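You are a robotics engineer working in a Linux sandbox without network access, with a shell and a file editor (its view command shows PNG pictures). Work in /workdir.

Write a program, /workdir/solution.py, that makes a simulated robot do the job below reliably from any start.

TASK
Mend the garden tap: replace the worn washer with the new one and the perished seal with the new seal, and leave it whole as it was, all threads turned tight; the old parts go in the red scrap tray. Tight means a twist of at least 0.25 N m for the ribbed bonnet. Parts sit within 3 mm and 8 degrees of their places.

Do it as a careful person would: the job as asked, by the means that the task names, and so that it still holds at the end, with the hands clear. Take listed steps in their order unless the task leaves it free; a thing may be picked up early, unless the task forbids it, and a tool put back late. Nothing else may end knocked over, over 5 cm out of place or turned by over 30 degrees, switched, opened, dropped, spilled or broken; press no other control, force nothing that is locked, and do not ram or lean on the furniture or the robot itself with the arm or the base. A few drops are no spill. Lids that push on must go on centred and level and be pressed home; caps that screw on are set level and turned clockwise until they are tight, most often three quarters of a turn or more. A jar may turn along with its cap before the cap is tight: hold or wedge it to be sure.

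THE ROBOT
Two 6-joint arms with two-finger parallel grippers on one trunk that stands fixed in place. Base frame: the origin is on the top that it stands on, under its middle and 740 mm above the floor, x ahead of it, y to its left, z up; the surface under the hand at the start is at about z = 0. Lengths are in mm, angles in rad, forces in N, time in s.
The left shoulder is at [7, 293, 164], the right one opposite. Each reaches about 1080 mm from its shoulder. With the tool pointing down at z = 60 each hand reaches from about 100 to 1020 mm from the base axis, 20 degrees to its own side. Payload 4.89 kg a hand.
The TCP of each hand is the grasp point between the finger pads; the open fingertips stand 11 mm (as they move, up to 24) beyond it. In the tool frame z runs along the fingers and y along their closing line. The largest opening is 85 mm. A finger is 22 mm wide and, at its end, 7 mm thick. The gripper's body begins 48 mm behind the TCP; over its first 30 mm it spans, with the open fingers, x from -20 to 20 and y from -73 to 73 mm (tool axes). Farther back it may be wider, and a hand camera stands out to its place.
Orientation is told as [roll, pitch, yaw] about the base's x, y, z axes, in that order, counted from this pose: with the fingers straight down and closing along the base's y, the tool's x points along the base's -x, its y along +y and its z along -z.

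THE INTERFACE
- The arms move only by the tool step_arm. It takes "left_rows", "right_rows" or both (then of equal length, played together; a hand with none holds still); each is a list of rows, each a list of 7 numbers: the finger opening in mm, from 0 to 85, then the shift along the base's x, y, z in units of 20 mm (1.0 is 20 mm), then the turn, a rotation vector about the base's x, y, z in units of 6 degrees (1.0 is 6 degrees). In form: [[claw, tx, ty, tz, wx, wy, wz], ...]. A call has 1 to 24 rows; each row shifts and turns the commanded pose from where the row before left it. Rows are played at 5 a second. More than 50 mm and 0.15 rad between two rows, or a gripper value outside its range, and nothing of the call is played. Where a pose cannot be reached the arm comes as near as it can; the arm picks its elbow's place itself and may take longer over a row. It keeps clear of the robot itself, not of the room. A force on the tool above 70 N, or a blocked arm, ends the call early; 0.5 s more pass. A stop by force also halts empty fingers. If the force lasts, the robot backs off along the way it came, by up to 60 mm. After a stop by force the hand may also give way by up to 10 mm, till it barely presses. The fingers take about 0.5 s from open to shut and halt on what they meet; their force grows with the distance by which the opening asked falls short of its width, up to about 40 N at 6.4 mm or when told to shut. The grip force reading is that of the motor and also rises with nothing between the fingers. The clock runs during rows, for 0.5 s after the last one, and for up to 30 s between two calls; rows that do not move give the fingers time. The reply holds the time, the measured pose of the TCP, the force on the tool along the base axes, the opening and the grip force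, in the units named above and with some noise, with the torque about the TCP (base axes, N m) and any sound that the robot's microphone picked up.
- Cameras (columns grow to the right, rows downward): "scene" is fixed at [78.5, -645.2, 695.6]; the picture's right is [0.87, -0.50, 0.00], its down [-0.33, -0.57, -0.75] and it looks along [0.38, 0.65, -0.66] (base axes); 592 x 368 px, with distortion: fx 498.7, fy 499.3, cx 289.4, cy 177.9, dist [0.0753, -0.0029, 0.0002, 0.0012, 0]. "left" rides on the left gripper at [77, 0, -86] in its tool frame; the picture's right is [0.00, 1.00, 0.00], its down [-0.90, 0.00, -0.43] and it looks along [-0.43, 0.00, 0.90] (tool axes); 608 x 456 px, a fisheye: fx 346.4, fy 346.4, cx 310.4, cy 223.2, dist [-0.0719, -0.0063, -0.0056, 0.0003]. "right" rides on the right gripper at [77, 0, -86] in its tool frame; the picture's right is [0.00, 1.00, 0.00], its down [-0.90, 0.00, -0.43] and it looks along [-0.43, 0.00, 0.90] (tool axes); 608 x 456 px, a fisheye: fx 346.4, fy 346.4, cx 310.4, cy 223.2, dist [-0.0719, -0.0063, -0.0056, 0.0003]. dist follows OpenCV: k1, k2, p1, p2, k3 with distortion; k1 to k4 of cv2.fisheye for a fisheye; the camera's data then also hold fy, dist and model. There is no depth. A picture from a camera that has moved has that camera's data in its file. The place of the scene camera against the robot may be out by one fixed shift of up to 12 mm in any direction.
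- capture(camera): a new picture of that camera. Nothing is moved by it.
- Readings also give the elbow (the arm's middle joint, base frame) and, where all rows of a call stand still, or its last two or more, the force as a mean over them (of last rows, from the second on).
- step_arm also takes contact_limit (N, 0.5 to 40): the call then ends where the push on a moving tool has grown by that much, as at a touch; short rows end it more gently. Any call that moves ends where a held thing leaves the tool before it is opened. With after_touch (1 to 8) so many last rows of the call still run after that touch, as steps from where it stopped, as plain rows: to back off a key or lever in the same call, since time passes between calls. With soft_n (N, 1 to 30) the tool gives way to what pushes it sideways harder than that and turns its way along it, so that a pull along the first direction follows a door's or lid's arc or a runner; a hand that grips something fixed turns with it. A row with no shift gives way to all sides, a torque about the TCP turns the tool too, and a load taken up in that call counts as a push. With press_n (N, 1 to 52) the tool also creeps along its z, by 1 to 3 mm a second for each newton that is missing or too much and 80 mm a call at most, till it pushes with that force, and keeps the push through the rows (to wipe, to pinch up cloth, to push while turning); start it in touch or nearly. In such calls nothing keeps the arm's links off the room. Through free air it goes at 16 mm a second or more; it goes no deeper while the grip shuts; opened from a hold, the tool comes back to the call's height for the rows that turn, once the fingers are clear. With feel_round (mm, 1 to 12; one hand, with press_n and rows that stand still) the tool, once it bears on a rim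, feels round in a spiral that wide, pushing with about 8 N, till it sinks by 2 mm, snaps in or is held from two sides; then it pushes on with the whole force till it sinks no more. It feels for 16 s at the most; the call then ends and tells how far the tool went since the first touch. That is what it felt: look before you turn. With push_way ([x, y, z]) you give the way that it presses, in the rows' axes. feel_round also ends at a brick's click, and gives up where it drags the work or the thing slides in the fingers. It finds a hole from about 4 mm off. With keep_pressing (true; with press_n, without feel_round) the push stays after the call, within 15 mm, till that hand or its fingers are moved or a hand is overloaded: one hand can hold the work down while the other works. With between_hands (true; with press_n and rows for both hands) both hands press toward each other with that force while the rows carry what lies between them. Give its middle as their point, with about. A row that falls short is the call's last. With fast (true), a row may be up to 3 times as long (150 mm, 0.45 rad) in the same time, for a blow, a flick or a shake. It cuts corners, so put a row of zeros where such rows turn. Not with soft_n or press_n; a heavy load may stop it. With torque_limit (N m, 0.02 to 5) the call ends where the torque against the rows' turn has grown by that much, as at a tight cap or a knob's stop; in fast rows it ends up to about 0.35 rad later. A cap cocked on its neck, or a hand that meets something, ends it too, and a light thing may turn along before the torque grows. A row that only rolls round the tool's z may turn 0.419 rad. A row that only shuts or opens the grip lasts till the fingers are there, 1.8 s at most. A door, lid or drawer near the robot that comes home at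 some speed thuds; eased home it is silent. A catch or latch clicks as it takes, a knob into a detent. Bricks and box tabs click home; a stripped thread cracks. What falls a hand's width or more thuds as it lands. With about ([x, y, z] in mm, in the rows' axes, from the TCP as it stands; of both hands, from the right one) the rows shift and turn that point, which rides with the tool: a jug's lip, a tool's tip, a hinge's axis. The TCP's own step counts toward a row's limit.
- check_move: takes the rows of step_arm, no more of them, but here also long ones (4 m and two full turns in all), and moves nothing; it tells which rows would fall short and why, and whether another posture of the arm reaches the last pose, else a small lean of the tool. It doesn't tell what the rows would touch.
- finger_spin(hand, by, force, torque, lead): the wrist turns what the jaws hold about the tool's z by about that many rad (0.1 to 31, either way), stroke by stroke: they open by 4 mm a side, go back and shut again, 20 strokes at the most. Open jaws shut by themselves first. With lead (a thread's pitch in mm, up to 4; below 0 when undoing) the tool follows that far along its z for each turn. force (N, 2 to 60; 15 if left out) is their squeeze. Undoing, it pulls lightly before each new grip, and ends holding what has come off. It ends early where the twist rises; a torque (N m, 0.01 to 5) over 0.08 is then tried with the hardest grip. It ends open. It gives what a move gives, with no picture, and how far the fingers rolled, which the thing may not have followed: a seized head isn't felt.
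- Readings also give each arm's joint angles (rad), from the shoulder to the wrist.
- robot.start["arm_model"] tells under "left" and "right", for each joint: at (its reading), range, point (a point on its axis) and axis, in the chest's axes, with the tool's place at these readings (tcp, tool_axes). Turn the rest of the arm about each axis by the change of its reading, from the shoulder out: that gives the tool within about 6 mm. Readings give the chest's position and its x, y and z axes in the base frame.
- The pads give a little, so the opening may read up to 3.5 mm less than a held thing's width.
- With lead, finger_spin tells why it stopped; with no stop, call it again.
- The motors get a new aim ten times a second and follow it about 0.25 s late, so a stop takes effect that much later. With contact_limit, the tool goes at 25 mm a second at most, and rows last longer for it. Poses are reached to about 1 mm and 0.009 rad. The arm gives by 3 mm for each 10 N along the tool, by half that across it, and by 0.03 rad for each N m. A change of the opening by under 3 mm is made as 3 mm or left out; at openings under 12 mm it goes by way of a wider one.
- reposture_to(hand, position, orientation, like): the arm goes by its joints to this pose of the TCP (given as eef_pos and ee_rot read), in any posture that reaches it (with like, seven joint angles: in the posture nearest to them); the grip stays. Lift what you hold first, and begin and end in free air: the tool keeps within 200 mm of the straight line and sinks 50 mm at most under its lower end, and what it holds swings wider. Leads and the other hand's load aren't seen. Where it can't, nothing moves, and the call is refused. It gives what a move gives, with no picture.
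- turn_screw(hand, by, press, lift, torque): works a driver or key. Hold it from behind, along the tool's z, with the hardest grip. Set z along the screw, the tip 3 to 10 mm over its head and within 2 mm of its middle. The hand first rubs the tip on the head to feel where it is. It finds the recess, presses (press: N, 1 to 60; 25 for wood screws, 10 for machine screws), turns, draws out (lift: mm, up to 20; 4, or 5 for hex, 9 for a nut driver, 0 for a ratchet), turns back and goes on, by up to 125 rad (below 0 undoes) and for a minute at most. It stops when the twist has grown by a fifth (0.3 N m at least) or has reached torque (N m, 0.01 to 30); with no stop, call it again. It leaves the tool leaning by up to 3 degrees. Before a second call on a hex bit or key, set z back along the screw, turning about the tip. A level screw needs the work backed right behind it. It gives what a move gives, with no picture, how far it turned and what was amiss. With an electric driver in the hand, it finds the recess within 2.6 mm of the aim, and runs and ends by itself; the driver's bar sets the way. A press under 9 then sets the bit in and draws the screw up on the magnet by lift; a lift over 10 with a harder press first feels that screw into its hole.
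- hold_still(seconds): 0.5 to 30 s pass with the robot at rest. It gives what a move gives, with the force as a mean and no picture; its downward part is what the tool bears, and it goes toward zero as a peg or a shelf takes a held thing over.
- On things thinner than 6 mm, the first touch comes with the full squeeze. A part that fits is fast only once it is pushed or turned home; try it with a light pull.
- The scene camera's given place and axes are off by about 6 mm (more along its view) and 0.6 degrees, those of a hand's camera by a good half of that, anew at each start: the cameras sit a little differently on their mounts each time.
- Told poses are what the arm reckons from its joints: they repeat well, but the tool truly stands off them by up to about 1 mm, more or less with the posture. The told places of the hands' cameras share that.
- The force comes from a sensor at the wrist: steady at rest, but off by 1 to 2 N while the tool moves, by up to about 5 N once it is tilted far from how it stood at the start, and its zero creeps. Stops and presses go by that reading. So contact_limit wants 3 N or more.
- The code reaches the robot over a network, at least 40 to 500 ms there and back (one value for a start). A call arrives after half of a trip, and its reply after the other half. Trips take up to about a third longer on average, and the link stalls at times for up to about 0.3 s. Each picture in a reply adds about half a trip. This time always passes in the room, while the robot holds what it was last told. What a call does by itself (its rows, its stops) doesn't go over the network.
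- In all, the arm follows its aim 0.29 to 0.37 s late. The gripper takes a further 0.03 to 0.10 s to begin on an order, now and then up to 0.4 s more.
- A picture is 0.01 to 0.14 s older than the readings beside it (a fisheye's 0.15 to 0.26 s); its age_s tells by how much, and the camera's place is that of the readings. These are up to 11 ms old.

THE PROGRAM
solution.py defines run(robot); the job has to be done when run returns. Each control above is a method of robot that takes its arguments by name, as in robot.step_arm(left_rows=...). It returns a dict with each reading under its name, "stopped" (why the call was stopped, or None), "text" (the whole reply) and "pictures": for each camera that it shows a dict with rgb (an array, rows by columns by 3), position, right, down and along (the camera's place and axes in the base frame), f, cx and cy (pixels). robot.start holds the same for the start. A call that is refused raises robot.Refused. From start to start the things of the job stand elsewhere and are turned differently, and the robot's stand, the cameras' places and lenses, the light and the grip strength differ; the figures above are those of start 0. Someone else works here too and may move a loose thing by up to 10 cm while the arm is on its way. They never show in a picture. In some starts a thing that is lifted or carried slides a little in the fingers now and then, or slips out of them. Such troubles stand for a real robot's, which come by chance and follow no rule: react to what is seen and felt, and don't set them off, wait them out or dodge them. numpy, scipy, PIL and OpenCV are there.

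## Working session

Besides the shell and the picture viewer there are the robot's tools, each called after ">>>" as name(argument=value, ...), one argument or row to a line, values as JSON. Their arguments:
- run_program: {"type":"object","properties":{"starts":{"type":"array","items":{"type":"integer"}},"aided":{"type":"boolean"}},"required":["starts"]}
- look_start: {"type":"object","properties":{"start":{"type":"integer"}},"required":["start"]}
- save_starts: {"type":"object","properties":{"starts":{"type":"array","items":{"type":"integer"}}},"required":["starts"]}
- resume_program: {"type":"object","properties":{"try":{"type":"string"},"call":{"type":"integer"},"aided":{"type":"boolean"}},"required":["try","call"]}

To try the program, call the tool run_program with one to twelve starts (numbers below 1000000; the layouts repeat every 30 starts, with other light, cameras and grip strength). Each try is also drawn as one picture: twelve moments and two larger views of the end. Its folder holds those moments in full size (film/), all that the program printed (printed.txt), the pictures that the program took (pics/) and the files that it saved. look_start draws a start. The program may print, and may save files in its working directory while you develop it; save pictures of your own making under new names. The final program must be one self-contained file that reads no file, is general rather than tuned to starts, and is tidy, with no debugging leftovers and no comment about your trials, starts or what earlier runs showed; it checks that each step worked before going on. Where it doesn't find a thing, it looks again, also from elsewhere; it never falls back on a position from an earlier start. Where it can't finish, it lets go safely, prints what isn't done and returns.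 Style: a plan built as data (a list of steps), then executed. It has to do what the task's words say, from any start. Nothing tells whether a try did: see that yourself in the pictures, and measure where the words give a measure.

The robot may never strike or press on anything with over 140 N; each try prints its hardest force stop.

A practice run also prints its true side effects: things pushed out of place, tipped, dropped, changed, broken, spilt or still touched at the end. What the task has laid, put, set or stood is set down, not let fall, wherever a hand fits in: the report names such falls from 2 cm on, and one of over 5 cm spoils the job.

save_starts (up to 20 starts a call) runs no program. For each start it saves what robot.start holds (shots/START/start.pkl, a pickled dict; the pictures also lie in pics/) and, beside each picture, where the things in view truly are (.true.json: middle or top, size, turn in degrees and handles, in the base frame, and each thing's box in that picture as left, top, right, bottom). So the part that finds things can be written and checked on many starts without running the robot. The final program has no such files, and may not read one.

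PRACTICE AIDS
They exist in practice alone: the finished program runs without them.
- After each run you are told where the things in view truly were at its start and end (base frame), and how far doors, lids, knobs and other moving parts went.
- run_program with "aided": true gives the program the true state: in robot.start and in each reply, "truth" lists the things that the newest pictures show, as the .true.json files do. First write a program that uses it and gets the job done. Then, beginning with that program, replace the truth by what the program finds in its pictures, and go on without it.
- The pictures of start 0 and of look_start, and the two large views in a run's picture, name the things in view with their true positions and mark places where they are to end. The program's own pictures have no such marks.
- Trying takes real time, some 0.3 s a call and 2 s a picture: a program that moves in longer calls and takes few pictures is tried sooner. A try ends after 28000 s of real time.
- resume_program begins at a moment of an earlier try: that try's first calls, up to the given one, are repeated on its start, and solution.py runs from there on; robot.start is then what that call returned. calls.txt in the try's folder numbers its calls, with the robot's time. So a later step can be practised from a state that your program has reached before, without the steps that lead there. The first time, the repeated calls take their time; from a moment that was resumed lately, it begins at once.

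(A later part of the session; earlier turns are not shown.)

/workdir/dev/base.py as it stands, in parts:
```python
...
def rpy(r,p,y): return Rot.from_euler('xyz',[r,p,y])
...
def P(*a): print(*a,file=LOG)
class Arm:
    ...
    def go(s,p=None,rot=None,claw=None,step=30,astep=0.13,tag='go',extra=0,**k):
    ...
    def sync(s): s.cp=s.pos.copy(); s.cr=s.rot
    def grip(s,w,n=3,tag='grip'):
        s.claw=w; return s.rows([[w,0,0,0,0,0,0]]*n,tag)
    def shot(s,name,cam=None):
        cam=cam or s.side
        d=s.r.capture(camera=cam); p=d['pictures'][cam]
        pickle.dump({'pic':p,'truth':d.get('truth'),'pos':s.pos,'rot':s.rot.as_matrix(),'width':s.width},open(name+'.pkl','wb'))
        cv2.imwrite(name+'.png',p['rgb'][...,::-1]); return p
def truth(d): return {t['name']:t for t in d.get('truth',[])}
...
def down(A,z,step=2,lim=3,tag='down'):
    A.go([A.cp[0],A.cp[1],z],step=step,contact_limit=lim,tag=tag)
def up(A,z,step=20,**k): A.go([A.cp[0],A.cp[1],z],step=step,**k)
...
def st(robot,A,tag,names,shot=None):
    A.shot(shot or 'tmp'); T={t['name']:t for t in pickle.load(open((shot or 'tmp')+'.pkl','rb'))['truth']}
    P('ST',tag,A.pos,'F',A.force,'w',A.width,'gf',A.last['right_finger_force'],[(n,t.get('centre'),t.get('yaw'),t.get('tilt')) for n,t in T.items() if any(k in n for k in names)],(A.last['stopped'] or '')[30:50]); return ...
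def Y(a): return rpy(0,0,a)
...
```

```bash
cd /workdir && ls && ls dev runs && cat dev/base.py
```

```text
dev
pics
runs
shots
solution.py
start0
v
dev:
base.py
crop.py
e1.py
e10.py
e11.py
e12.py
e13.py
e14.py
e15.py
e2.py
e3.py
e4.py
e5.py
e6.py
e7.py
e8.py
e9.py
lay.py
m1.py
m2.py
m3.py
m4.py
m5.py
mont.py

runs:
003_start0
004_start0
005_start0
006_start0
007_start0
008_start0
009_start0
010_start0
011_start0
012_start1
012_start12
012_start14
012_start18
012_start22
012_start4
013_start1
013_start12
013_start14
013_start18
013_start22
013_start4
014_start1
014_start12
014_start14
014_start18
014_start22
014_start4
015_start1
015_start12
015_start14
015_start18
015_start22
015_start4
016_start1
016_start12
016_start14
016_start18
016_start22
016_start4
017_start1
017_start12
017_start14
017_start18
017_start22
017_start4
018_start1
018_start12
018_start22
018_start4
019_start0
020_start0
020_start27
021_start0
022_start0
023_start0
024_start0
025_start0
025_start1
025_start12
025_start18
025_start22
025_start4
026_start0
026_start1
026_start14
026_start18
026_start2
026_start21
026_start23
026_start7
027_start1
027_start11
027_start12
027_start14
027_start18
027_start7
028_start0
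import numpy as np, cv2, pickle, os, time
from scipy.spatial.transform import Rotation as Rot
np.set_printoptions(suppress=True,precision=3,linewidth=200)
R0=np.diag([-1.,1.,-1.])
def rpy(r,p,y): return Rot.from_euler('xyz',[r,p,y])
LOG=open('log.txt','a',buffering=1)
def P(*a): print(*a,file=LOG)
class Arm:
    def __init__(s,robot,side):
        s.r=robot; s.side=side; s.upd(robot.start); s.claw=85 if s.width>80 else 0
        s.cp=s.pos.copy(); s.cr=s.rot
    def upd(s,d):
        s.last=d; s.pos=np.array(d[s.side+'_eef_pos']); s.rot=Rot.from_euler('xyz',d[s.side+'_ee_rot'])
        s.width=d[s.side+'_width']; s.force=np.array(d[s.side+'_wrist_force']); s.torque=np.array(d[s.side+'_torque'])
    def log(s,tag=''):
        d=s.last
        P(tag,'t',d['time'],s.pos,'F',s.force,'Tz',s.torque[2],'w',s.width,'gf',d[s.side+'_finger_force'],(d['stopped'] or '')[:60])
        ex=[l for l in d['text'].split('\n') if not l.startswith(('left_','right_','time','chest')) and 'allow a turn' not in l]
        ex=[l for l in ex if not l.startswith('stopped')]
        if ex: P('     ',ex)
    def rows(s,rows,tag='',**k):
        d=s.r.step_arm(**{s.side+'_rows':[[float(x) for x in r] for r in rows]},**k); s.upd(d); s.log(tag); return d
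    def go(s,p=None,rot=None,claw=None,step=30,astep=0.13,tag='go',extra=0,**k):
        if claw is not None: s.claw=claw
        p=s.cp if p is None else np.array(p,float); rot=s.cr if rot is None else rot
        dp=p-s.cp; dr=(rot*s.cr.inv()).as_rotvec()
        n=max(1,int(np.ceil(max(np.linalg.norm(dp)/step,np.linalg.norm(dr)/astep))))
        rows=[[s.claw,*(dp/n/20),*(dr/n/np.radians(6))]]*n+[[s.claw,0,0,0,0,0,0]]*extra
        while rows:
            d=s.rows(rows[:24],tag,**k); rows=rows[24:]
            if d['stopped']: 
                s.sync(); return d
        s.cp=p; s.cr=rot
        return d
    def sync(s): s.cp=s.pos.copy(); s.cr=s.rot
    def grip(s,w,n=3,tag='grip'):
        s.claw=w; return s.rows([[w,0,0,0,0,0,0]]*n,tag)
    def shot(s,name,cam=None):
        cam=cam or s.side
        d=s.r.capture(camera=cam); p=d['pictures'][cam]
        pickle.dump({'pic':p,'truth':d.get('truth'),'pos':s.pos,'rot':s.rot.as_matrix(),'width':s.width},open(name+'.pkl','wb'))
        cv2.imwrite(name+'.png',p['rgb'][...,::-1]); return p
def truth(d): return {t['name']:t for t in d.get('truth',[])}
def tr(robot,names=None,cam='scene'):
    T=truth(robot.capture(camera=cam))
    P('   TRUTH',[(n,t.get('centre'),t.get('yaw'),t.get('tilt'),t.get('foot_top_z')) for n,t in T.items() if (names is None or any(k in n for k in names))]); return T
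def spin(A,**k):
    d=A.r.finger_spin(hand=A.side,**k); A.upd(d); A.log('spin'); A.sync(); print({k:v for k,v in d.items() if not k.startswith(('left','right','chest','text','truth','pictures'))}); return d
def roll(A,ang,dz=0,step=0.4,tag='roll',extra=0,**k):
    n=int(np.ceil(abs(ang)/step)); 
    if dz: n=int(np.ceil(abs(ang)/min(step,0.14))) if k.pop('slow',False) else n
    rows=[[A.claw,0,0,dz/n/20,0,0,ang/n/np.radians(6)]]*n+[[A.claw,0,0,0,0,0,0]]*extra
    while rows:
        d=A.rows(rows[:24],tag,**k); rows=rows[24:]
        if d['stopped']: A.sync(); return d
    A.cp=A.cp+[0,0,dz]; A.cr=rpy(0,0,ang)*A.cr
    return d
def fine(A,p,n=3):
    p=np.array(p,float); A.go(p)
    for i in range(n):
        e=p-A.pos
        if np.abs(e[:2]).max()<0.25: break
        A.go(A.cp+[e[0],e[1],0],tag='fine')
def down(A,z,step=2,lim=3,tag='down'):
    A.go([A.cp[0],A.cp[1],z],step=step,contact_limit=lim,tag=tag)
def up(A,z,step=20,**k): A.go([A.cp[0],A.cp[1],z],step=step,**k)
def side(A,name):
    A.go([230,-50,200],rpy(0,-0.8,0),claw=85); A.go([240,-50,120]); A.shot(name); A.go([230,-50,200])
def st(robot,A,tag,names,shot=None):
    A.shot(shot or 'tmp'); T={t['name']:t for t in pickle.load(open((shot or 'tmp')+'.pkl','rb'))['truth']}
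    P('ST',tag,A.pos,'F',A.force,'w',A.width,'gf',A.last['right_finger_force'],[(n,t.get('centre'),t.get('yaw'),t.get('tilt')) for n,t in T.items() if any(k in n for k in names)],(A.last['stopped'] or '')[30:50]); return T
def Y(a): return rpy(0,0,a)
def turn_to(A,yaw0,yaw1,**k): return roll(A,yaw1-yaw0,**k)
def park(robot,A,p,z,open_,zt=250):
    up(A,zt,30); A.go([p[0],p[1],zt],Y(0),step=40); up(A,z+8,30); down(A,z-8,1.5); P('ST parked',A.pos); A.grip(open_,2); up(A,230,40)
import json,glob
def layout(robot):
    T0=truth(robot.start)
    for s in range(30):
        T={}
        for f in sorted(glob.glob(f'/workdir/shots/{s}/pics/*.true.json')):
            for t in json.load(open(f))['things']: T[t['name']]=t
        if np.allclose(T['garden tap leaflet']['centre'],T0['garden tap leaflet']['centre'],atol=1): return s,T
def pick_yaw(p,tap,cands=(0,-1.57,1.57)):
    def seg(q):
        y=np.clip(q[1],tap[1]-60,tap[1]+110); return np.hypot(q[0]-tap[0],q[1]-y)
    def sc(a):
        c,s=np.cos(a),np.sin(a); return min(seg(p[:2]+np.array([-c,-s])*85)-25,seg(p[:2]+np.array([-s,c])*55),seg(p[:2]-np.array([-s,c])*55),70-abs(a))
    return max(cands,key=sc)
def setup(robot):
    T=truth(robot.start); A=Arm(robot,'right'); L=Arm(robot,'left'); A.claw=25
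    L.go([L.pos[0],L.pos[1],650],step=49)
    A.go([330,-150,330],step=45); T.update(truth(robot.capture(camera='right')))
    return A,T
def washer_to_boss(robot,A,T):
    c=np.array(T['new seal']['centre']); w=np.array(T['new washer']['centre']); tap=np.array(T['blue handwheel']['centre'])
    a=pick_yaw(w,tap); b=pick_yaw(c,tap)
    A.go([w[0],w[1],240],Y(a),step=45); A.go([w[0],w[1],44],step=45); A.grip(0,1); up(A,240,49); A.go([c[0],c[1],240],Y(b),step=45); A.go([c[0],c[1],70],step=45); down(A,60,1); A.grip(20,1)
    return c,b
```

```bash
cd /workdir && cat dev/m1.py; echo ------; cat dev/m5.py; echo -----; cat dev/lay.py; cat dev/mont.py; cat dev/crop.py
```

```text
def st(robot,A,tag,names,shot=None):
    A.shot(shot or 'tmp'); T={t['name']:t for t in pickle.load(open((shot or 'tmp')+'.pkl','rb'))['truth']}
    P('ST',tag,A.pos,'F',A.force,'w',A.width,'gf',A.last['right_finger_force'],[(n,t.get('centre'),t.get('yaw'),t.get('tilt')) for n,t in T.items() if any(k in n for k in names)],(A.last['stopped'] or '')[30:50]); return T
def Y(a): return rpy(0,0,a)
def turn_to(A,yaw0,yaw1,**k): return roll(A,yaw1-yaw0,**k)
def park(robot,A,p,z,open_,zt=250):
    up(A,zt,30); A.go([p[0],p[1],zt],Y(0),step=40); up(A,z+8,30); down(A,z-8,1.5); P('ST parked',A.pos); A.grip(open_,2); up(A,230,40)
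def run(robot):
    T=truth(robot.start); c=np.array(T['blue handwheel']['centre'][:2])
    A=Arm(robot,'right'); L=Arm(robot,'left')
    L.go([L.pos[0],L.pos[1],650],step=45)
    A.go([c[0],c[1],330],step=45); 
    for i,(yaw,off) in enumerate([(0,(0,2)),(-1.57,(-1,0))]):
        A.go([c[0]+off[0],c[1]+off[1],205],Y(yaw),claw=60); up(A,163); A.grip(60,3); P('ST open',A.pos,A.force); A.grip(38,4);P('ST light',A.pos,A.force,A.width); A.grip(0,4); P('ST shut',A.pos,A.force,A.width); A.grip(60,2)
    A.go([c[0],c[1],163]); A.grip(0); up(A,178,3); P('ST',A.last['text'][-80:])
    park(robot,A,(370,60),23,60)
    A.go([c[0],c[1],230],Y(-1.57),claw=55,step=40); up(A,117,30); roll(A,-0.4)
    z=117
    for i in range(6):
        A.grip(0,1); up(A,z+1.5); roll(A,5.2,dz=5.2*0.318,extra=2); z+=5.2*0.318; P('ST stroke',A.pos,A.force,A.torque)
        if i>=3 and A.force[2]>-3.5:
            d=A.go(A.cp+[0,0,4],extra=2); P('ST pull',A.pos,A.force)
            if A.force[2]>-5: break
        A.grip(50,1); up(A,z); roll(A,-5.2)
    up(A,190,10); up(A,215); roll(A,-3.23); park(robot,A,(370,130),25.7,55)
    A.go([c[0],c[1],230],Y(-1.57),claw=30,step=40); up(A,150,30); A.grip(0); up(A,190,10)
    park(robot,A,(300,110),55,30)
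    A.go([c[0],c[1],230],Y(-1.57),claw=48,step=40); up(A,160,30)
    st(robot,A,'stripped',['seal','washer','spindle','bonnet','wheel'],'stripped')
    for k,yo in enumerate((0,0.13,0.26,0.39)):
        A.go([c[0],c[1],A.cp[2]],Y(-1.57+yo)); up(A,104); A.grip(40,2); A.grip(34,3); w=A.width; A.go(A.cp+[0,0,3],extra=2); st(robot,A,f'yaw{yo} w{w}',['perish']); up(A,104); A.grip(48,2)
    up(A,160); A.shot('end')
------
def run(robot):
    A=Arm(robot,'right'); A.claw=48; c=np.array([268.,-50.]); S=['perish','worn']
    T=truth(robot.capture(camera='scene')); T.update(truth(robot.capture(camera='right')))
    blk=np.array(T['single bobbin block']['centre'][:2],float); tray=np.array([288.,200.])
    for yo in (0,0.26):
        A.go([c[0],c[1],118],Y(-1.57+yo),claw=40); A.grip(25,3); P('ST neck',yo,A.width,A.last['right_finger_force'])
    A.grip(44,2); A.go([c[0],c[1],109.8],Y(-1.57)); A.grip(33,3)
    up(A,125.5,5); A.go(A.cp+[0,3,0]); st(robot,A,'shifted',S); down(A,122,1); A.grip(44,2); st(robot,A,'N1',S,'n1')
    up(A,160); A.go([c[0],c[1],160],claw=22); up(A,134); A.grip(0,2); up(A,200,8); st(robot,A,'washer out',S,'n1b')
    up(A,230); A.go([blk[0],blk[1],230],Y(0),step=45); up(A,72,45); down(A,60,1); P('ST boss',A.pos); A.grip(20,2); up(A,230,45)
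    # wall grip on the neck
    A.go([c[0],c[1]-4.5,230],Y(0),claw=28,step=45); up(A,132,30); down(A,120,1); st(robot,A,'rim',S,'w0'); up(A,A.pos[2]+1.0); A.grip(0,3); st(robot,A,'wall',S,'w1')
    up(A,150,5); st(robot,A,'lifted',S,'w2')
    up(A,200); A.go([tray[0],tray[1]-30,200],step=45); up(A,60,45); down(A,20,1); st(robot,A,'tray',S,'w3'); A.grip(16,2); up(A,200,45); st(robot,A,'tray',S,'w4')
    # perch the new seal
    S=['new seal','worn','bobb']
    A.go([blk[0],blk[1],200],Y(-1.57),claw=46,step=45); up(A,38,45); A.grip(33,3); up(A,42.5,2); A.go(A.cp+[0,3.5,0]); st(robot,A,'shifted',S); A.grip(44,2); st(robot,A,'B1',S,'b1')
    up(A,100); A.grip(22,1); A.go([blk[0],blk[1],66]); A.grip(0,2); up(A,220,20); A.go([tray[0],tray[1]+30,220],Y(0),step=45); up(A,54,45); down(A,40,1); A.grip(20,2); up(A,220,45)
    A.go([blk[0],blk[1]-10.5,220],claw=17,step=45); up(A,52,45); down(A,40,1); st(robot,A,'boss',S,'b2'); up(A,A.pos[2]+0.3); A.grip(0,3); st(robot,A,'wall',S,'b3'); up(A,80,5); T=st(robot,A,'lifted',S,'b4')
    e=np.array(T['new seal']['centre'])-A.pos
    up(A,200,40); A.go([c[0]-e[0],c[1]-e[1],200],step=45); up(A,140); st(robot,A,'over',S,'b5')
-----
import json,glob
L={}
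for s in range(30):
    T={}
    for f in sorted(glob.glob(f'/workdir/shots/{s}/pics/*.true.json')):
        for t in json.load(open(f))['things']: T[t['name']]=t
    L[s]=T
if __name__=='__main__':
    for s,T in L.items():
        g=lambda n:(tuple(int(v) for v in T[n]['centre'][:2]),int(T[n]['yaw'])) if n in T else None
        print(s,'tap',g('blue handwheel'),'wa',g('new washer'),'blk',g('single bobbin block'),'tray',g('red scrap tray'),'leaf',g('garden tap leaflet'))
import sys,cv2,numpy as np
# usage: mont.py out cols scale rot files...
out,cols,sc,rot=sys.argv[1],int(sys.argv[2]),float(sys.argv[3]),int(sys.argv[4])
ims=[]
for f in sys.argv[5:]:
    im=cv2.imread(f)
    if im is None: print('missing',f); continue
    if rot: im=im[::-1,::-1].copy()
    im=cv2.resize(im,None,fx=sc,fy=sc,interpolation=cv2.INTER_CUBIC if sc>1 else cv2.INTER_AREA)
    cv2.putText(im,f.split('/')[-1][:-4],(5,18),0,0.6,(0,255,255),2); ims.append(im)
H=max(i.shape[0] for i in ims);W=max(i.shape[1] for i in ims)
ims=[cv2.copyMakeBorder(i,0,H-i.shape[0],0,W-i.shape[1],0) for i in ims]
while len(ims)%cols: ims.append(np.zeros_like(ims[0]))
cv2.imwrite(out,np.vstack([np.hstack(ims[i:i+cols]) for i in range(0,len(ims),cols)]))
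import sys,cv2,numpy as np
# crop.py out cols scale x0 y0 x1 y1 files (coords in the 180-turned picture)
out,cols,sc=sys.argv[1],int(sys.argv[2]),float(sys.argv[3]); x0,y0,x1,y1=map(int,sys.argv[4:8]); ims=[]
for f in sys.argv[8:]:
    im=cv2.imread(f)
    if im is None: print('missing',f); continue
    im=im[::-1,::-1][y0:y1,x0:x1].copy()
    im=(255*(im/255.)**0.7).astype(np.uint8)
    im=cv2.resize(im,None,fx=sc,fy=sc,interpolation=cv2.INTER_CUBIC)
    cv2.putText(im,f.split('/')[-1][:-4],(5,18),0,0.6,(0,255,255),2); ims.append(im)
while len(ims)%cols: ims.append(np.zeros_like(ims[0]))
cv2.imwrite(out,np.vstack([np.hstack(ims[i:i+cols]) for i in range(0,len(ims),cols)]))
```

```bash
cd /workdir && cat runs/028_start0/log.txt | grep -v '^go\|^grip' | cut -c1-260 | tail -50; python3 dev/lay.py; ls runs/028_start0
```

```text
ST neck 0 28.0 20.0
ST neck 0.26 28.7 24.2
ST shifted [268.2 -46.3 125.4] F [-0.8 -0.4 -0.5] w 36.8 gf 19.0 [('worn washer', [268.0, -50.0, 104.0], -90.0, 0), ('perished seal', [268.0, -47.0, 106.0], -90.0, 0)] 
down t 237.3 [268.4 -46.7 123.3] F [-0.4 -1.  -0.7] Tz 0.0 w 36.8 gf 19.0 stopped in row 4 (right hand): the force on the tool changed
ST N1 [268.4 -46.6 123.3] F [ 0.1 -0.6 -0.7] w 44.1 gf 0.1 [('worn washer', [268.0, -50.0, 104.0], -90.0, 0), ('perished seal', [268.0, -50.0, 90.0], -90.0, 0)] 
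ST washer out [267.4 -50.3 199.5] F [ 0.  -0.4 -1.1] w 7.7 gf 40.5 [('worn washer', [267.0, -50.0, 170.0], -90.0, 0), ('perished seal', [268.0, -50.0, 90.0], -90.0, 0)] 
down t 258.8 [ 306.5 -208.7   67.4] F [-0.5 -0.4 -0.7] Tz 0.02 w 7.7 gf 40.2 stopped in row 7 (right hand): the force on the tool changed
ST boss [ 306.5 -208.7   67.4]
down t 268.6 [268.7 -54.7 125.8] F [ 0.1 -0.7 -0.7] Tz 0.02 w 27.6 gf 0.0 stopped in row 9 (right hand): the force on the tool changed
ST rim [268.7 -54.7 125.8] F [ 0.1 -0.7 -0.7] w 27.6 gf 0.0 [('worn washer', [306.0, -209.0, 38.0], 1.0, 0), ('perished seal', [268.0, -50.0, 90.0], -90.0, 0)]  the force on the to
ST wall [268.6 -54.8 126.8] F [-0.2 -0.9 -1.2] w 0.0 gf 32.1 [('worn washer', [306.0, -209.0, 38.0], 1.0, 0), ('perished seal', [268.0, -50.0, 90.0], -90.0, 0)] 
ST lifted [268.5 -54.7 149.4] F [ 0.1 -0.3 -0.4] w 0.0 gf 31.8 [('worn washer', [306.0, -209.0, 38.0], 1.0, 0), ('perished seal', [268.0, -50.0, 90.0], -90.0, 0)] 
down t 287.3 [287.7 170.   35.9] F [-0.1 -0.6 -0.6] Tz 0.04 w 0.0 gf 31.9 
down t 290.2 [287.7 170.1  28. ] F [-0.4 -0.4 -0.1] Tz 0.02 w 0.0 gf 30.0 stopped in row 10 (right hand): the force on the tool change
ST tray [287.7 170.1  28. ] F [-0.4 -0.4 -0.1] w 0.0 gf 30.0 [('worn washer', [306.0, -209.0, 38.0], 1.0, 0), ('perished seal', [268.0, -50.0, 90.0], -90.0, 0)] : the force on the t
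ST tray [287.3 169.8 199.6] F [ 0.4 -0.3 -0.8] w 16.1 gf 0.1 [('worn washer', [306.0, -209.0, 38.0], 1.0, 0), ('perished seal', [268.0, -50.0, 90.0], -90.0, 0)] 
ST shifted [ 306.7 -206.2   42.1] F [-0.1 -1.2 -0.9] w 37.4 gf 19.3 [('new seal', [306.0, -205.0, 25.0], -127.0, 0), ('worn washer', [307.0, -209.0, 38.0], 1.0, 0), ('single bobbin block', [307.0, -209.0, 11.0], -127.0, 0)] 
ST B1 [ 306.7 -206.2   42.1] F [-0.1 -1.1 -0.9] w 44.4 gf 0.0 [('new seal', [307.0, -205.0, 22.0], -127.0, 9), ('worn washer', [307.0, -209.0, 38.0], 1.0, 0), ('single bobbin block', [307.0, -209.0, 11.0], -127.0, 0)] 
      ['right hand out of reach, approached as far as the arm can: row 12 (row 12: the arm would meet the other arm; short by 28.0 mm and 0.105 rad)']
down t 324.9 [289.9 167.4  48.7] F [ 0.   0.3 -0.1] Tz 0.02 w 7.7 gf 39.9 stopped in row 8 (right hand): the force on the tool changed
down t 335.6 [ 307.1 -220.1   46.1] F [-0.5 -0.6  0.7] Tz 0.02 w 16.4 gf 0.0 stopped in row 8 (right hand): the force on the tool changed
ST boss [ 307.1 -220.1   46.1] F [-0.5 -0.6  0.7] w 16.4 gf 0.0 [('new seal', [309.0, -205.0, 21.0], -121.0, 14), ('worn washer', [288.0, 168.0, 20.0], 78.0, 0), ('single bobbin block', [306.0, -211.0, 11.0], -127.0, 0)]  the force on the to
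ST wall [ 307.1 -220.1   46.1] F [-0.3 -1.   0.3] w 8.4 gf 40.1 [('new seal', [310.0, -206.0, 21.0], -124.0, 13), ('worn washer', [288.0, 168.0, 20.0], 78.0, 0), ('single bobbin block', [306.0, -211.0, 11.0], -127.0, 0)] 
ST lifted [ 307.1 -219.5   79.8] F [ 0.3 -1.  -1. ] w 8.4 gf 39.3 [('new seal', [310.0, -205.0, 55.0], -124.0, 12), ('worn washer', [288.0, 168.0, 20.0], 78.0, 0), ('single bobbin block', [306.0, -211.0, 11.0], -127.0, 0)] 
ST over [265.2 -63.7 139.7] F [ 0.2 -0.7 -0.7] w 8.0 gf 40.0 [('new seal', [268.0, -49.0, 116.0], -124.0, 9), ('worn washer', [288.0, 168.0, 20.0], 78.0, 0), ('single bobbin block', [306.0, -211.0, 11.0], -127.0, 0)] 
0 tap ((268, -50), -90) wa ((427, -39), 81) blk ((307, -209), -127) tray ((288, 200), -90) leaf ((560, -97), -92)
1 tap ((268, -100), -90) wa ((309, -267), 117) blk ((431, -147), -117) tray None leaf ((636, -38), -95)
2 tap ((268, -50), -90) wa ((378, -118), -77) blk None tray ((288, 200), -90) leaf ((527, -91), -96)
3 tap ((218, -100), -90) wa ((141, -212), 104) blk None tray None leaf ((513, -85), -94)
4 tap ((268, -50), -90) wa ((242, -179), -129) blk ((355, -220), -68) tray None leaf ((596, 81), -82)
5 tap ((268, -100), -90) wa ((347, -120), 162) blk None tray None leaf ((566, -129), -107)
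6 tap ((218, 0), -90) wa ((254, -135), -52) blk None tray ((238, 250), -90) leaf ((427, 108), -93)
7 tap ((218, -50), -90) wa ((237, -224), 35) blk ((349, -84), -97) tray ((238, 200), -90) leaf ((534, 54), -95)
8 tap ((268, 0), -90) wa ((48, -92), -116) blk None tray ((288, 250), -90) leaf ((534, -80), -103)
9 tap ((168, -50), -90) wa ((235, -278), -43) blk None tray None leaf ((386, -188), -93)
10 tap ((268, -50), -90) wa ((179, -56), 91) blk ((282, -223), -98) tray ((288, 200), -90) leaf ((524, -55), -86)
11 tap ((218, -50), -90) wa ((53, -80), -63) blk ((382, -150), -93) tray None leaf ((579, -71), -96)
12 tap ((268, 0), -90) wa ((359, -17), -109) blk ((387, -167), -63) tray None leaf ((598, 31), -94)
13 tap ((268, -50), -90) wa ((353, -29), 37) blk None tray ((288, 200), -90) leaf ((504, -183), -93)
14 tap ((268, 0), -90) wa ((472, -76), 128) blk ((305, -138), -90) tray None leaf ((611, -72), -87)
15 tap ((268, -150), -90) wa ((186, -113), 81) blk ((338, -335), -106) tray ((288, 100), -90) leaf ((578, -227), -77)
16 tap ((168, -50), -90) wa ((284, -44), 87) blk None tray None leaf ((503, -80), -83)
17 tap ((218, -50), -90) wa ((94, -210), -29) blk None tray None leaf ((502, -177), -96)
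18 tap ((268, 0), -90) wa ((108, -96), -71) blk ((357, -189), -102) tray None leaf ((544, 98), -88)
19 tap ((268, -150), -90) wa ((369, -114), -168) blk None tray None leaf ((556, -256), -99)
20 tap ((268, -50), -90) wa ((369, -137), 108) blk None tray None leaf ((615, -89), -84)
21 tap ((218, 50), -90) wa ((247, -236), -34) blk ((262, -102), -108) tray None leaf ((487, 31), -97)
22 tap ((268, -150), -90) wa ((170, -126), -101) blk ((381, -221), -103) tray ((288, 100), -90) leaf ((552, -155), -90)
23 tap ((268, 50), -90) wa ((136, -169), 34) blk ((307, -70), -68) tray None leaf ((552, 52), -108)
24 tap ((218, -100), -90) wa ((216, -247), -41) blk None tray None leaf ((493, 18), -98)
25 tap ((268, -50), -90) wa ((178, -83), 116) blk ((222, -191), -123) tray None leaf ((608, -48), -102)
26 tap ((218, -100), -90) wa ((318, 2), -125) blk None tray None leaf ((548, -19), -97)
27 tap ((268, -50), -90) wa ((356, -76), -112) blk ((309, -214), -123) tray None leaf ((574, 0), -85)
28 tap ((268, -50), -90) wa ((184, -303), -76) blk ((442, -105), -52) tray ((288, 200), -90) leaf ((619, -91), -91)
29 tap ((218, -150), -90) wa ((397, -203), 33) blk ((238, -329), -128) tray ((311, -141), 85) leaf ((578, -84), -82)
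b1.pkl
b1.png
b2.pkl
b2.png
b3.pkl
b3.png
b4.pkl
b4.png
b5.pkl
b5.png
calls.txt
film
film.png
log.txt
n1.pkl
n1.png
n1b.pkl
n1b.png
pics
printed.txt
solution.py
tmp.pkl
tmp.png
w0.pkl
w0.png
w1.pkl
w1.png
w2.pkl
w2.png
w3.pkl
w3.png
w4.pkl
w4.png
```

View /workdir/start0/pics/000_scene.png

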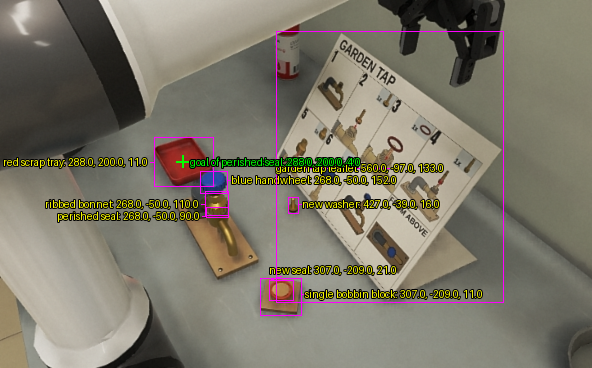

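```bash
cd /workdir && ls runs/028_start0/film | head -20; python3 -c "
import cv2
im=cv2.imread('runs/028_start0/film.png'); print(im.shape)
"
```

```text
00_218s.png
01_219s.png
02_232s.png
03_244s.png
04_259s.png
05_272s.png
06_272s.png
07_287s.png
08_304s.png
09_320s.png
10_337s.png
11_349s.png
(1000, 1280, 3)
```

View /workdir/runs/028_start0/film.png

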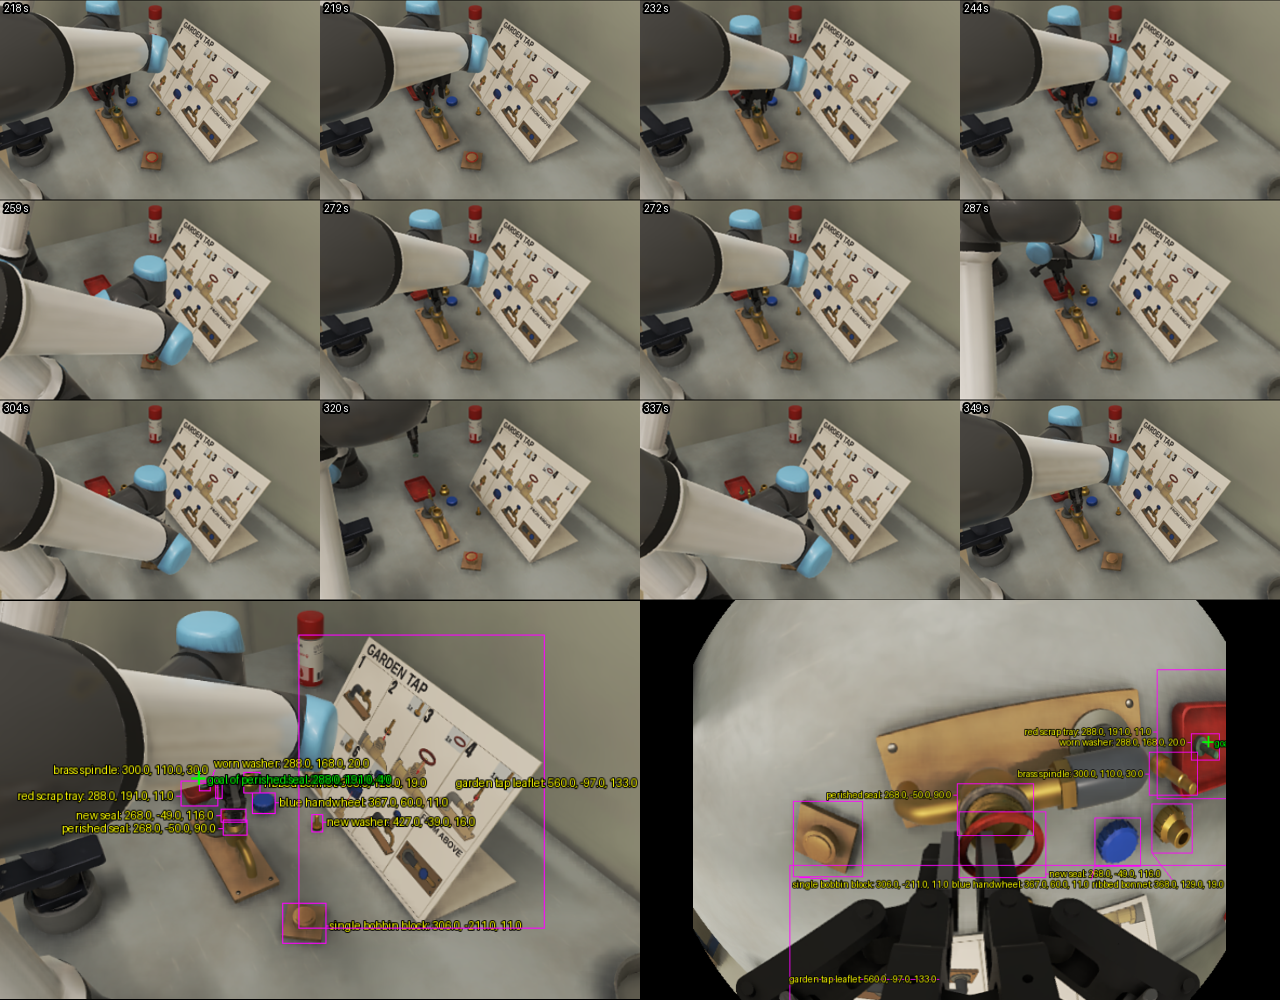

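```bash
cd /workdir && cat > dev/m6.py <<'EOF'
def path(A,poses,tag='path',extra=0,**k):
    rows=[];p,r=A.cp,A.cr
    for q,s in poses:
        rows.append([A.claw,*((np.array(q)-p)/20),*((s*r.inv()).as_rotvec()/np.radians(6))]); p,r=np.array(q,float),s
    rows+=[[A.claw,0,0,0,0,0,0]]*extra
    d=A.rows(rows,tag,**k)
    if d['stopped']: A.sync()
    else: A.cp,A.cr=p,r
    return d
def perch(robot,A,c,S,k,tilt=25,cz=100.5,cx=2.4,zend=99):
    # low side toward +y
    A.go([c[0],c[1],140],Y(-1.57),claw=46); up(A,109.8); A.grip(33,3); w=A.width
    h=19.8; up(A,cz+h,3)
    ps=[]
    for t in np.linspace(0,1,7)[1:]:
        R=rpy(-np.radians(tilt)*t,0,0); ps.append((np.array([c[0],c[1]+cx*t*t,cz])+R.apply([0,0,h]),R*Y(-1.57)))
    path(A,ps,extra=1); st(robot,A,f'tilted w0={w}',S,f'p{k}a')
    A.go(A.cp+[0,0,zend-cz],extra=1); A.grip(44,2); T=st(robot,A,'released',S,f'p{k}b'); up(A,150)
    return T
def wall(robot,A,c,S,k,off=4.5,op=28,dz=0.5):
    A.go([c[0],c[1]-off,150],Y(0),claw=op); up(A,130); down(A,120,1); z=A.pos[2]; st(robot,A,'rim',S,f'w{k}a'); up(A,z+dz); A.grip(0,3); st(robot,A,'wall',S,f'w{k}b')
    up(A,150,5); return st(robot,A,'lifted',S,f'w{k}c')
def run(robot):
    A=Arm(robot,'right'); A.claw=48; c=np.array([268.,-50.]); S=['perish']
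    L=Arm(robot,'left')
    for q in [(350,700,500),(300,750,500),(450,650,500)]:
        P(q,robot.check_move(left_rows=[[85,*((np.array(q)-L.pos)/20).tolist(),0,0,0]])['text'])
    L.go([350,700,500],step=49); L.shot('left'); P(L.last['left_elbow'],L.last['left_joint angles'])
    for q in [(288,330,230),(238,330,230),(188,300,230),(288,330,40)]:
        P(q,robot.check_move(right_rows=[[85,*((np.array(q)-A.pos)/20).tolist(),0,0,1.18/np.radians(6)]])['text'])
    T=truth(robot.capture(camera='scene')); T.update(truth(robot.capture(camera='right')))
    blk=np.array(T['single bobbin block']['centre'][:2],float)
    A.go([c[0],c[1],160],claw=22); up(A,134); A.grip(0,2); up(A,200,15)
    up(A,230); A.go([blk[0],blk[1],230],Y(0),step=45); up(A,72,45); down(A,60,1); P('ST boss',A.pos); A.grip(20,2); up(A,230,45); A.go([c[0],c[1],230],step=45)
    for k,(pa,wa) in enumerate([({},{}),(dict(cx=3.5),dict(off=3)),(dict(tilt=20,cz=101,cx=3.5,zend=100),dict(off=2,op=30)),(dict(cx=4.5,cz=101,zend=99.5),dict(off=1,op=30)),({},dict(off=3)),(dict(cx=3.5),dict(off=1,op=32))]):
        P('ST trial',k,pa,wa)
        T=perch(robot,A,c,S,k,**pa)
        if T['perished seal']['tilt']<5: continue
        T=wall(robot,A,c,S,k,**wa); t=T['perished seal']
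        if A.width>2:
            e=np.array(t['centre'])-A.pos
            A.go([c[0]-e[0],c[1]-e[1]+1.5,150]); up(A,132); down(A,120,1); st(robot,A,'on rim',S,f'r{k}a')
            A.go(A.cp+[0,-2,0.3],extra=1); st(robot,A,'pulled',S,f'r{k}b'); A.grip(14,2); t=st(robot,A,'let go',S,f'r{k}c')['perished seal']
        if t['tilt']>5:
            A.go([c[0],c[1],150],claw=0); up(A,127.5); A.go(A.cp+[0,-4,0],step=2); t=st(robot,A,'nudged',S,f'r{k}d')['perished seal']
        up(A,150)
        if abs(t['centre'][2]-90)>2: break
EOF
cat dev/base.py dev/m6.py > solution.py
```

```text
(no output)
```

>>> resume_program(
  try="020_start0",
  call=111,
  aided=true,
)

```text
start 0: the program ran to its end; ended at 295 s after 54 calls; force stops 0; side effects: none; picture: runs/029_start0/film.png
truly, at the start (base frame, mm): new washer middle [427.0, -39.0, 16.0], turned 81.0 degrees; new seal middle [307.0, -209.0, 21.0], turned -127.0 degrees; ribbed bonnet middle [268.0, -50.0, 110.0], turned -90.0 degrees; blue handwheel middle [268.0, -50.0, 152.0], turned -90.0 degrees; perished seal middle [268.0, -50.0, 90.0], turned -90.0 degrees; tap scrap top [288.0, 200.0, 4.0], turned -90.0 degrees; garden tap leaflet middle [560.0, -97.0, 133.0], turned -92.0 degrees; red scrap tray middle [288.0, 200.0, 11.0], turned -90.0 degrees; single bobbin block middle [307.0, -209.0, 11.0], turned -127.0 degrees
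truly, at the end (base frame, mm): new washer middle [427.0, -39.0, 16.0], turned 81.0 degrees; new seal middle [307.0, -209.0, 21.0], turned -127.0 degrees; brass spindle middle [300.0, 110.0, 30.0], turned 0.0 degrees; ribbed bonnet middle [368.0, 129.0, 19.0], turned 138.0 degrees; blue handwheel middle [367.0, 60.0, 11.0], turned 0.0 degrees; worn washer middle [307.0, -209.0, 38.0], turned -23.0 degrees; perished seal middle [268.0, -50.0, 96.0], turned -90.0 degrees; tap scrap top [288.0, 200.0, 4.0], turned -90.0 degrees; single bobbin block middle [307.0, -209.0, 11.0], turned -127.0 degrees; red scrap tray middle [288.0, 200.0, 11.0], turned -90.0 degrees; garden tap leaflet middle [560.0, -97.0, 133.0], turned -92.0 degrees
```

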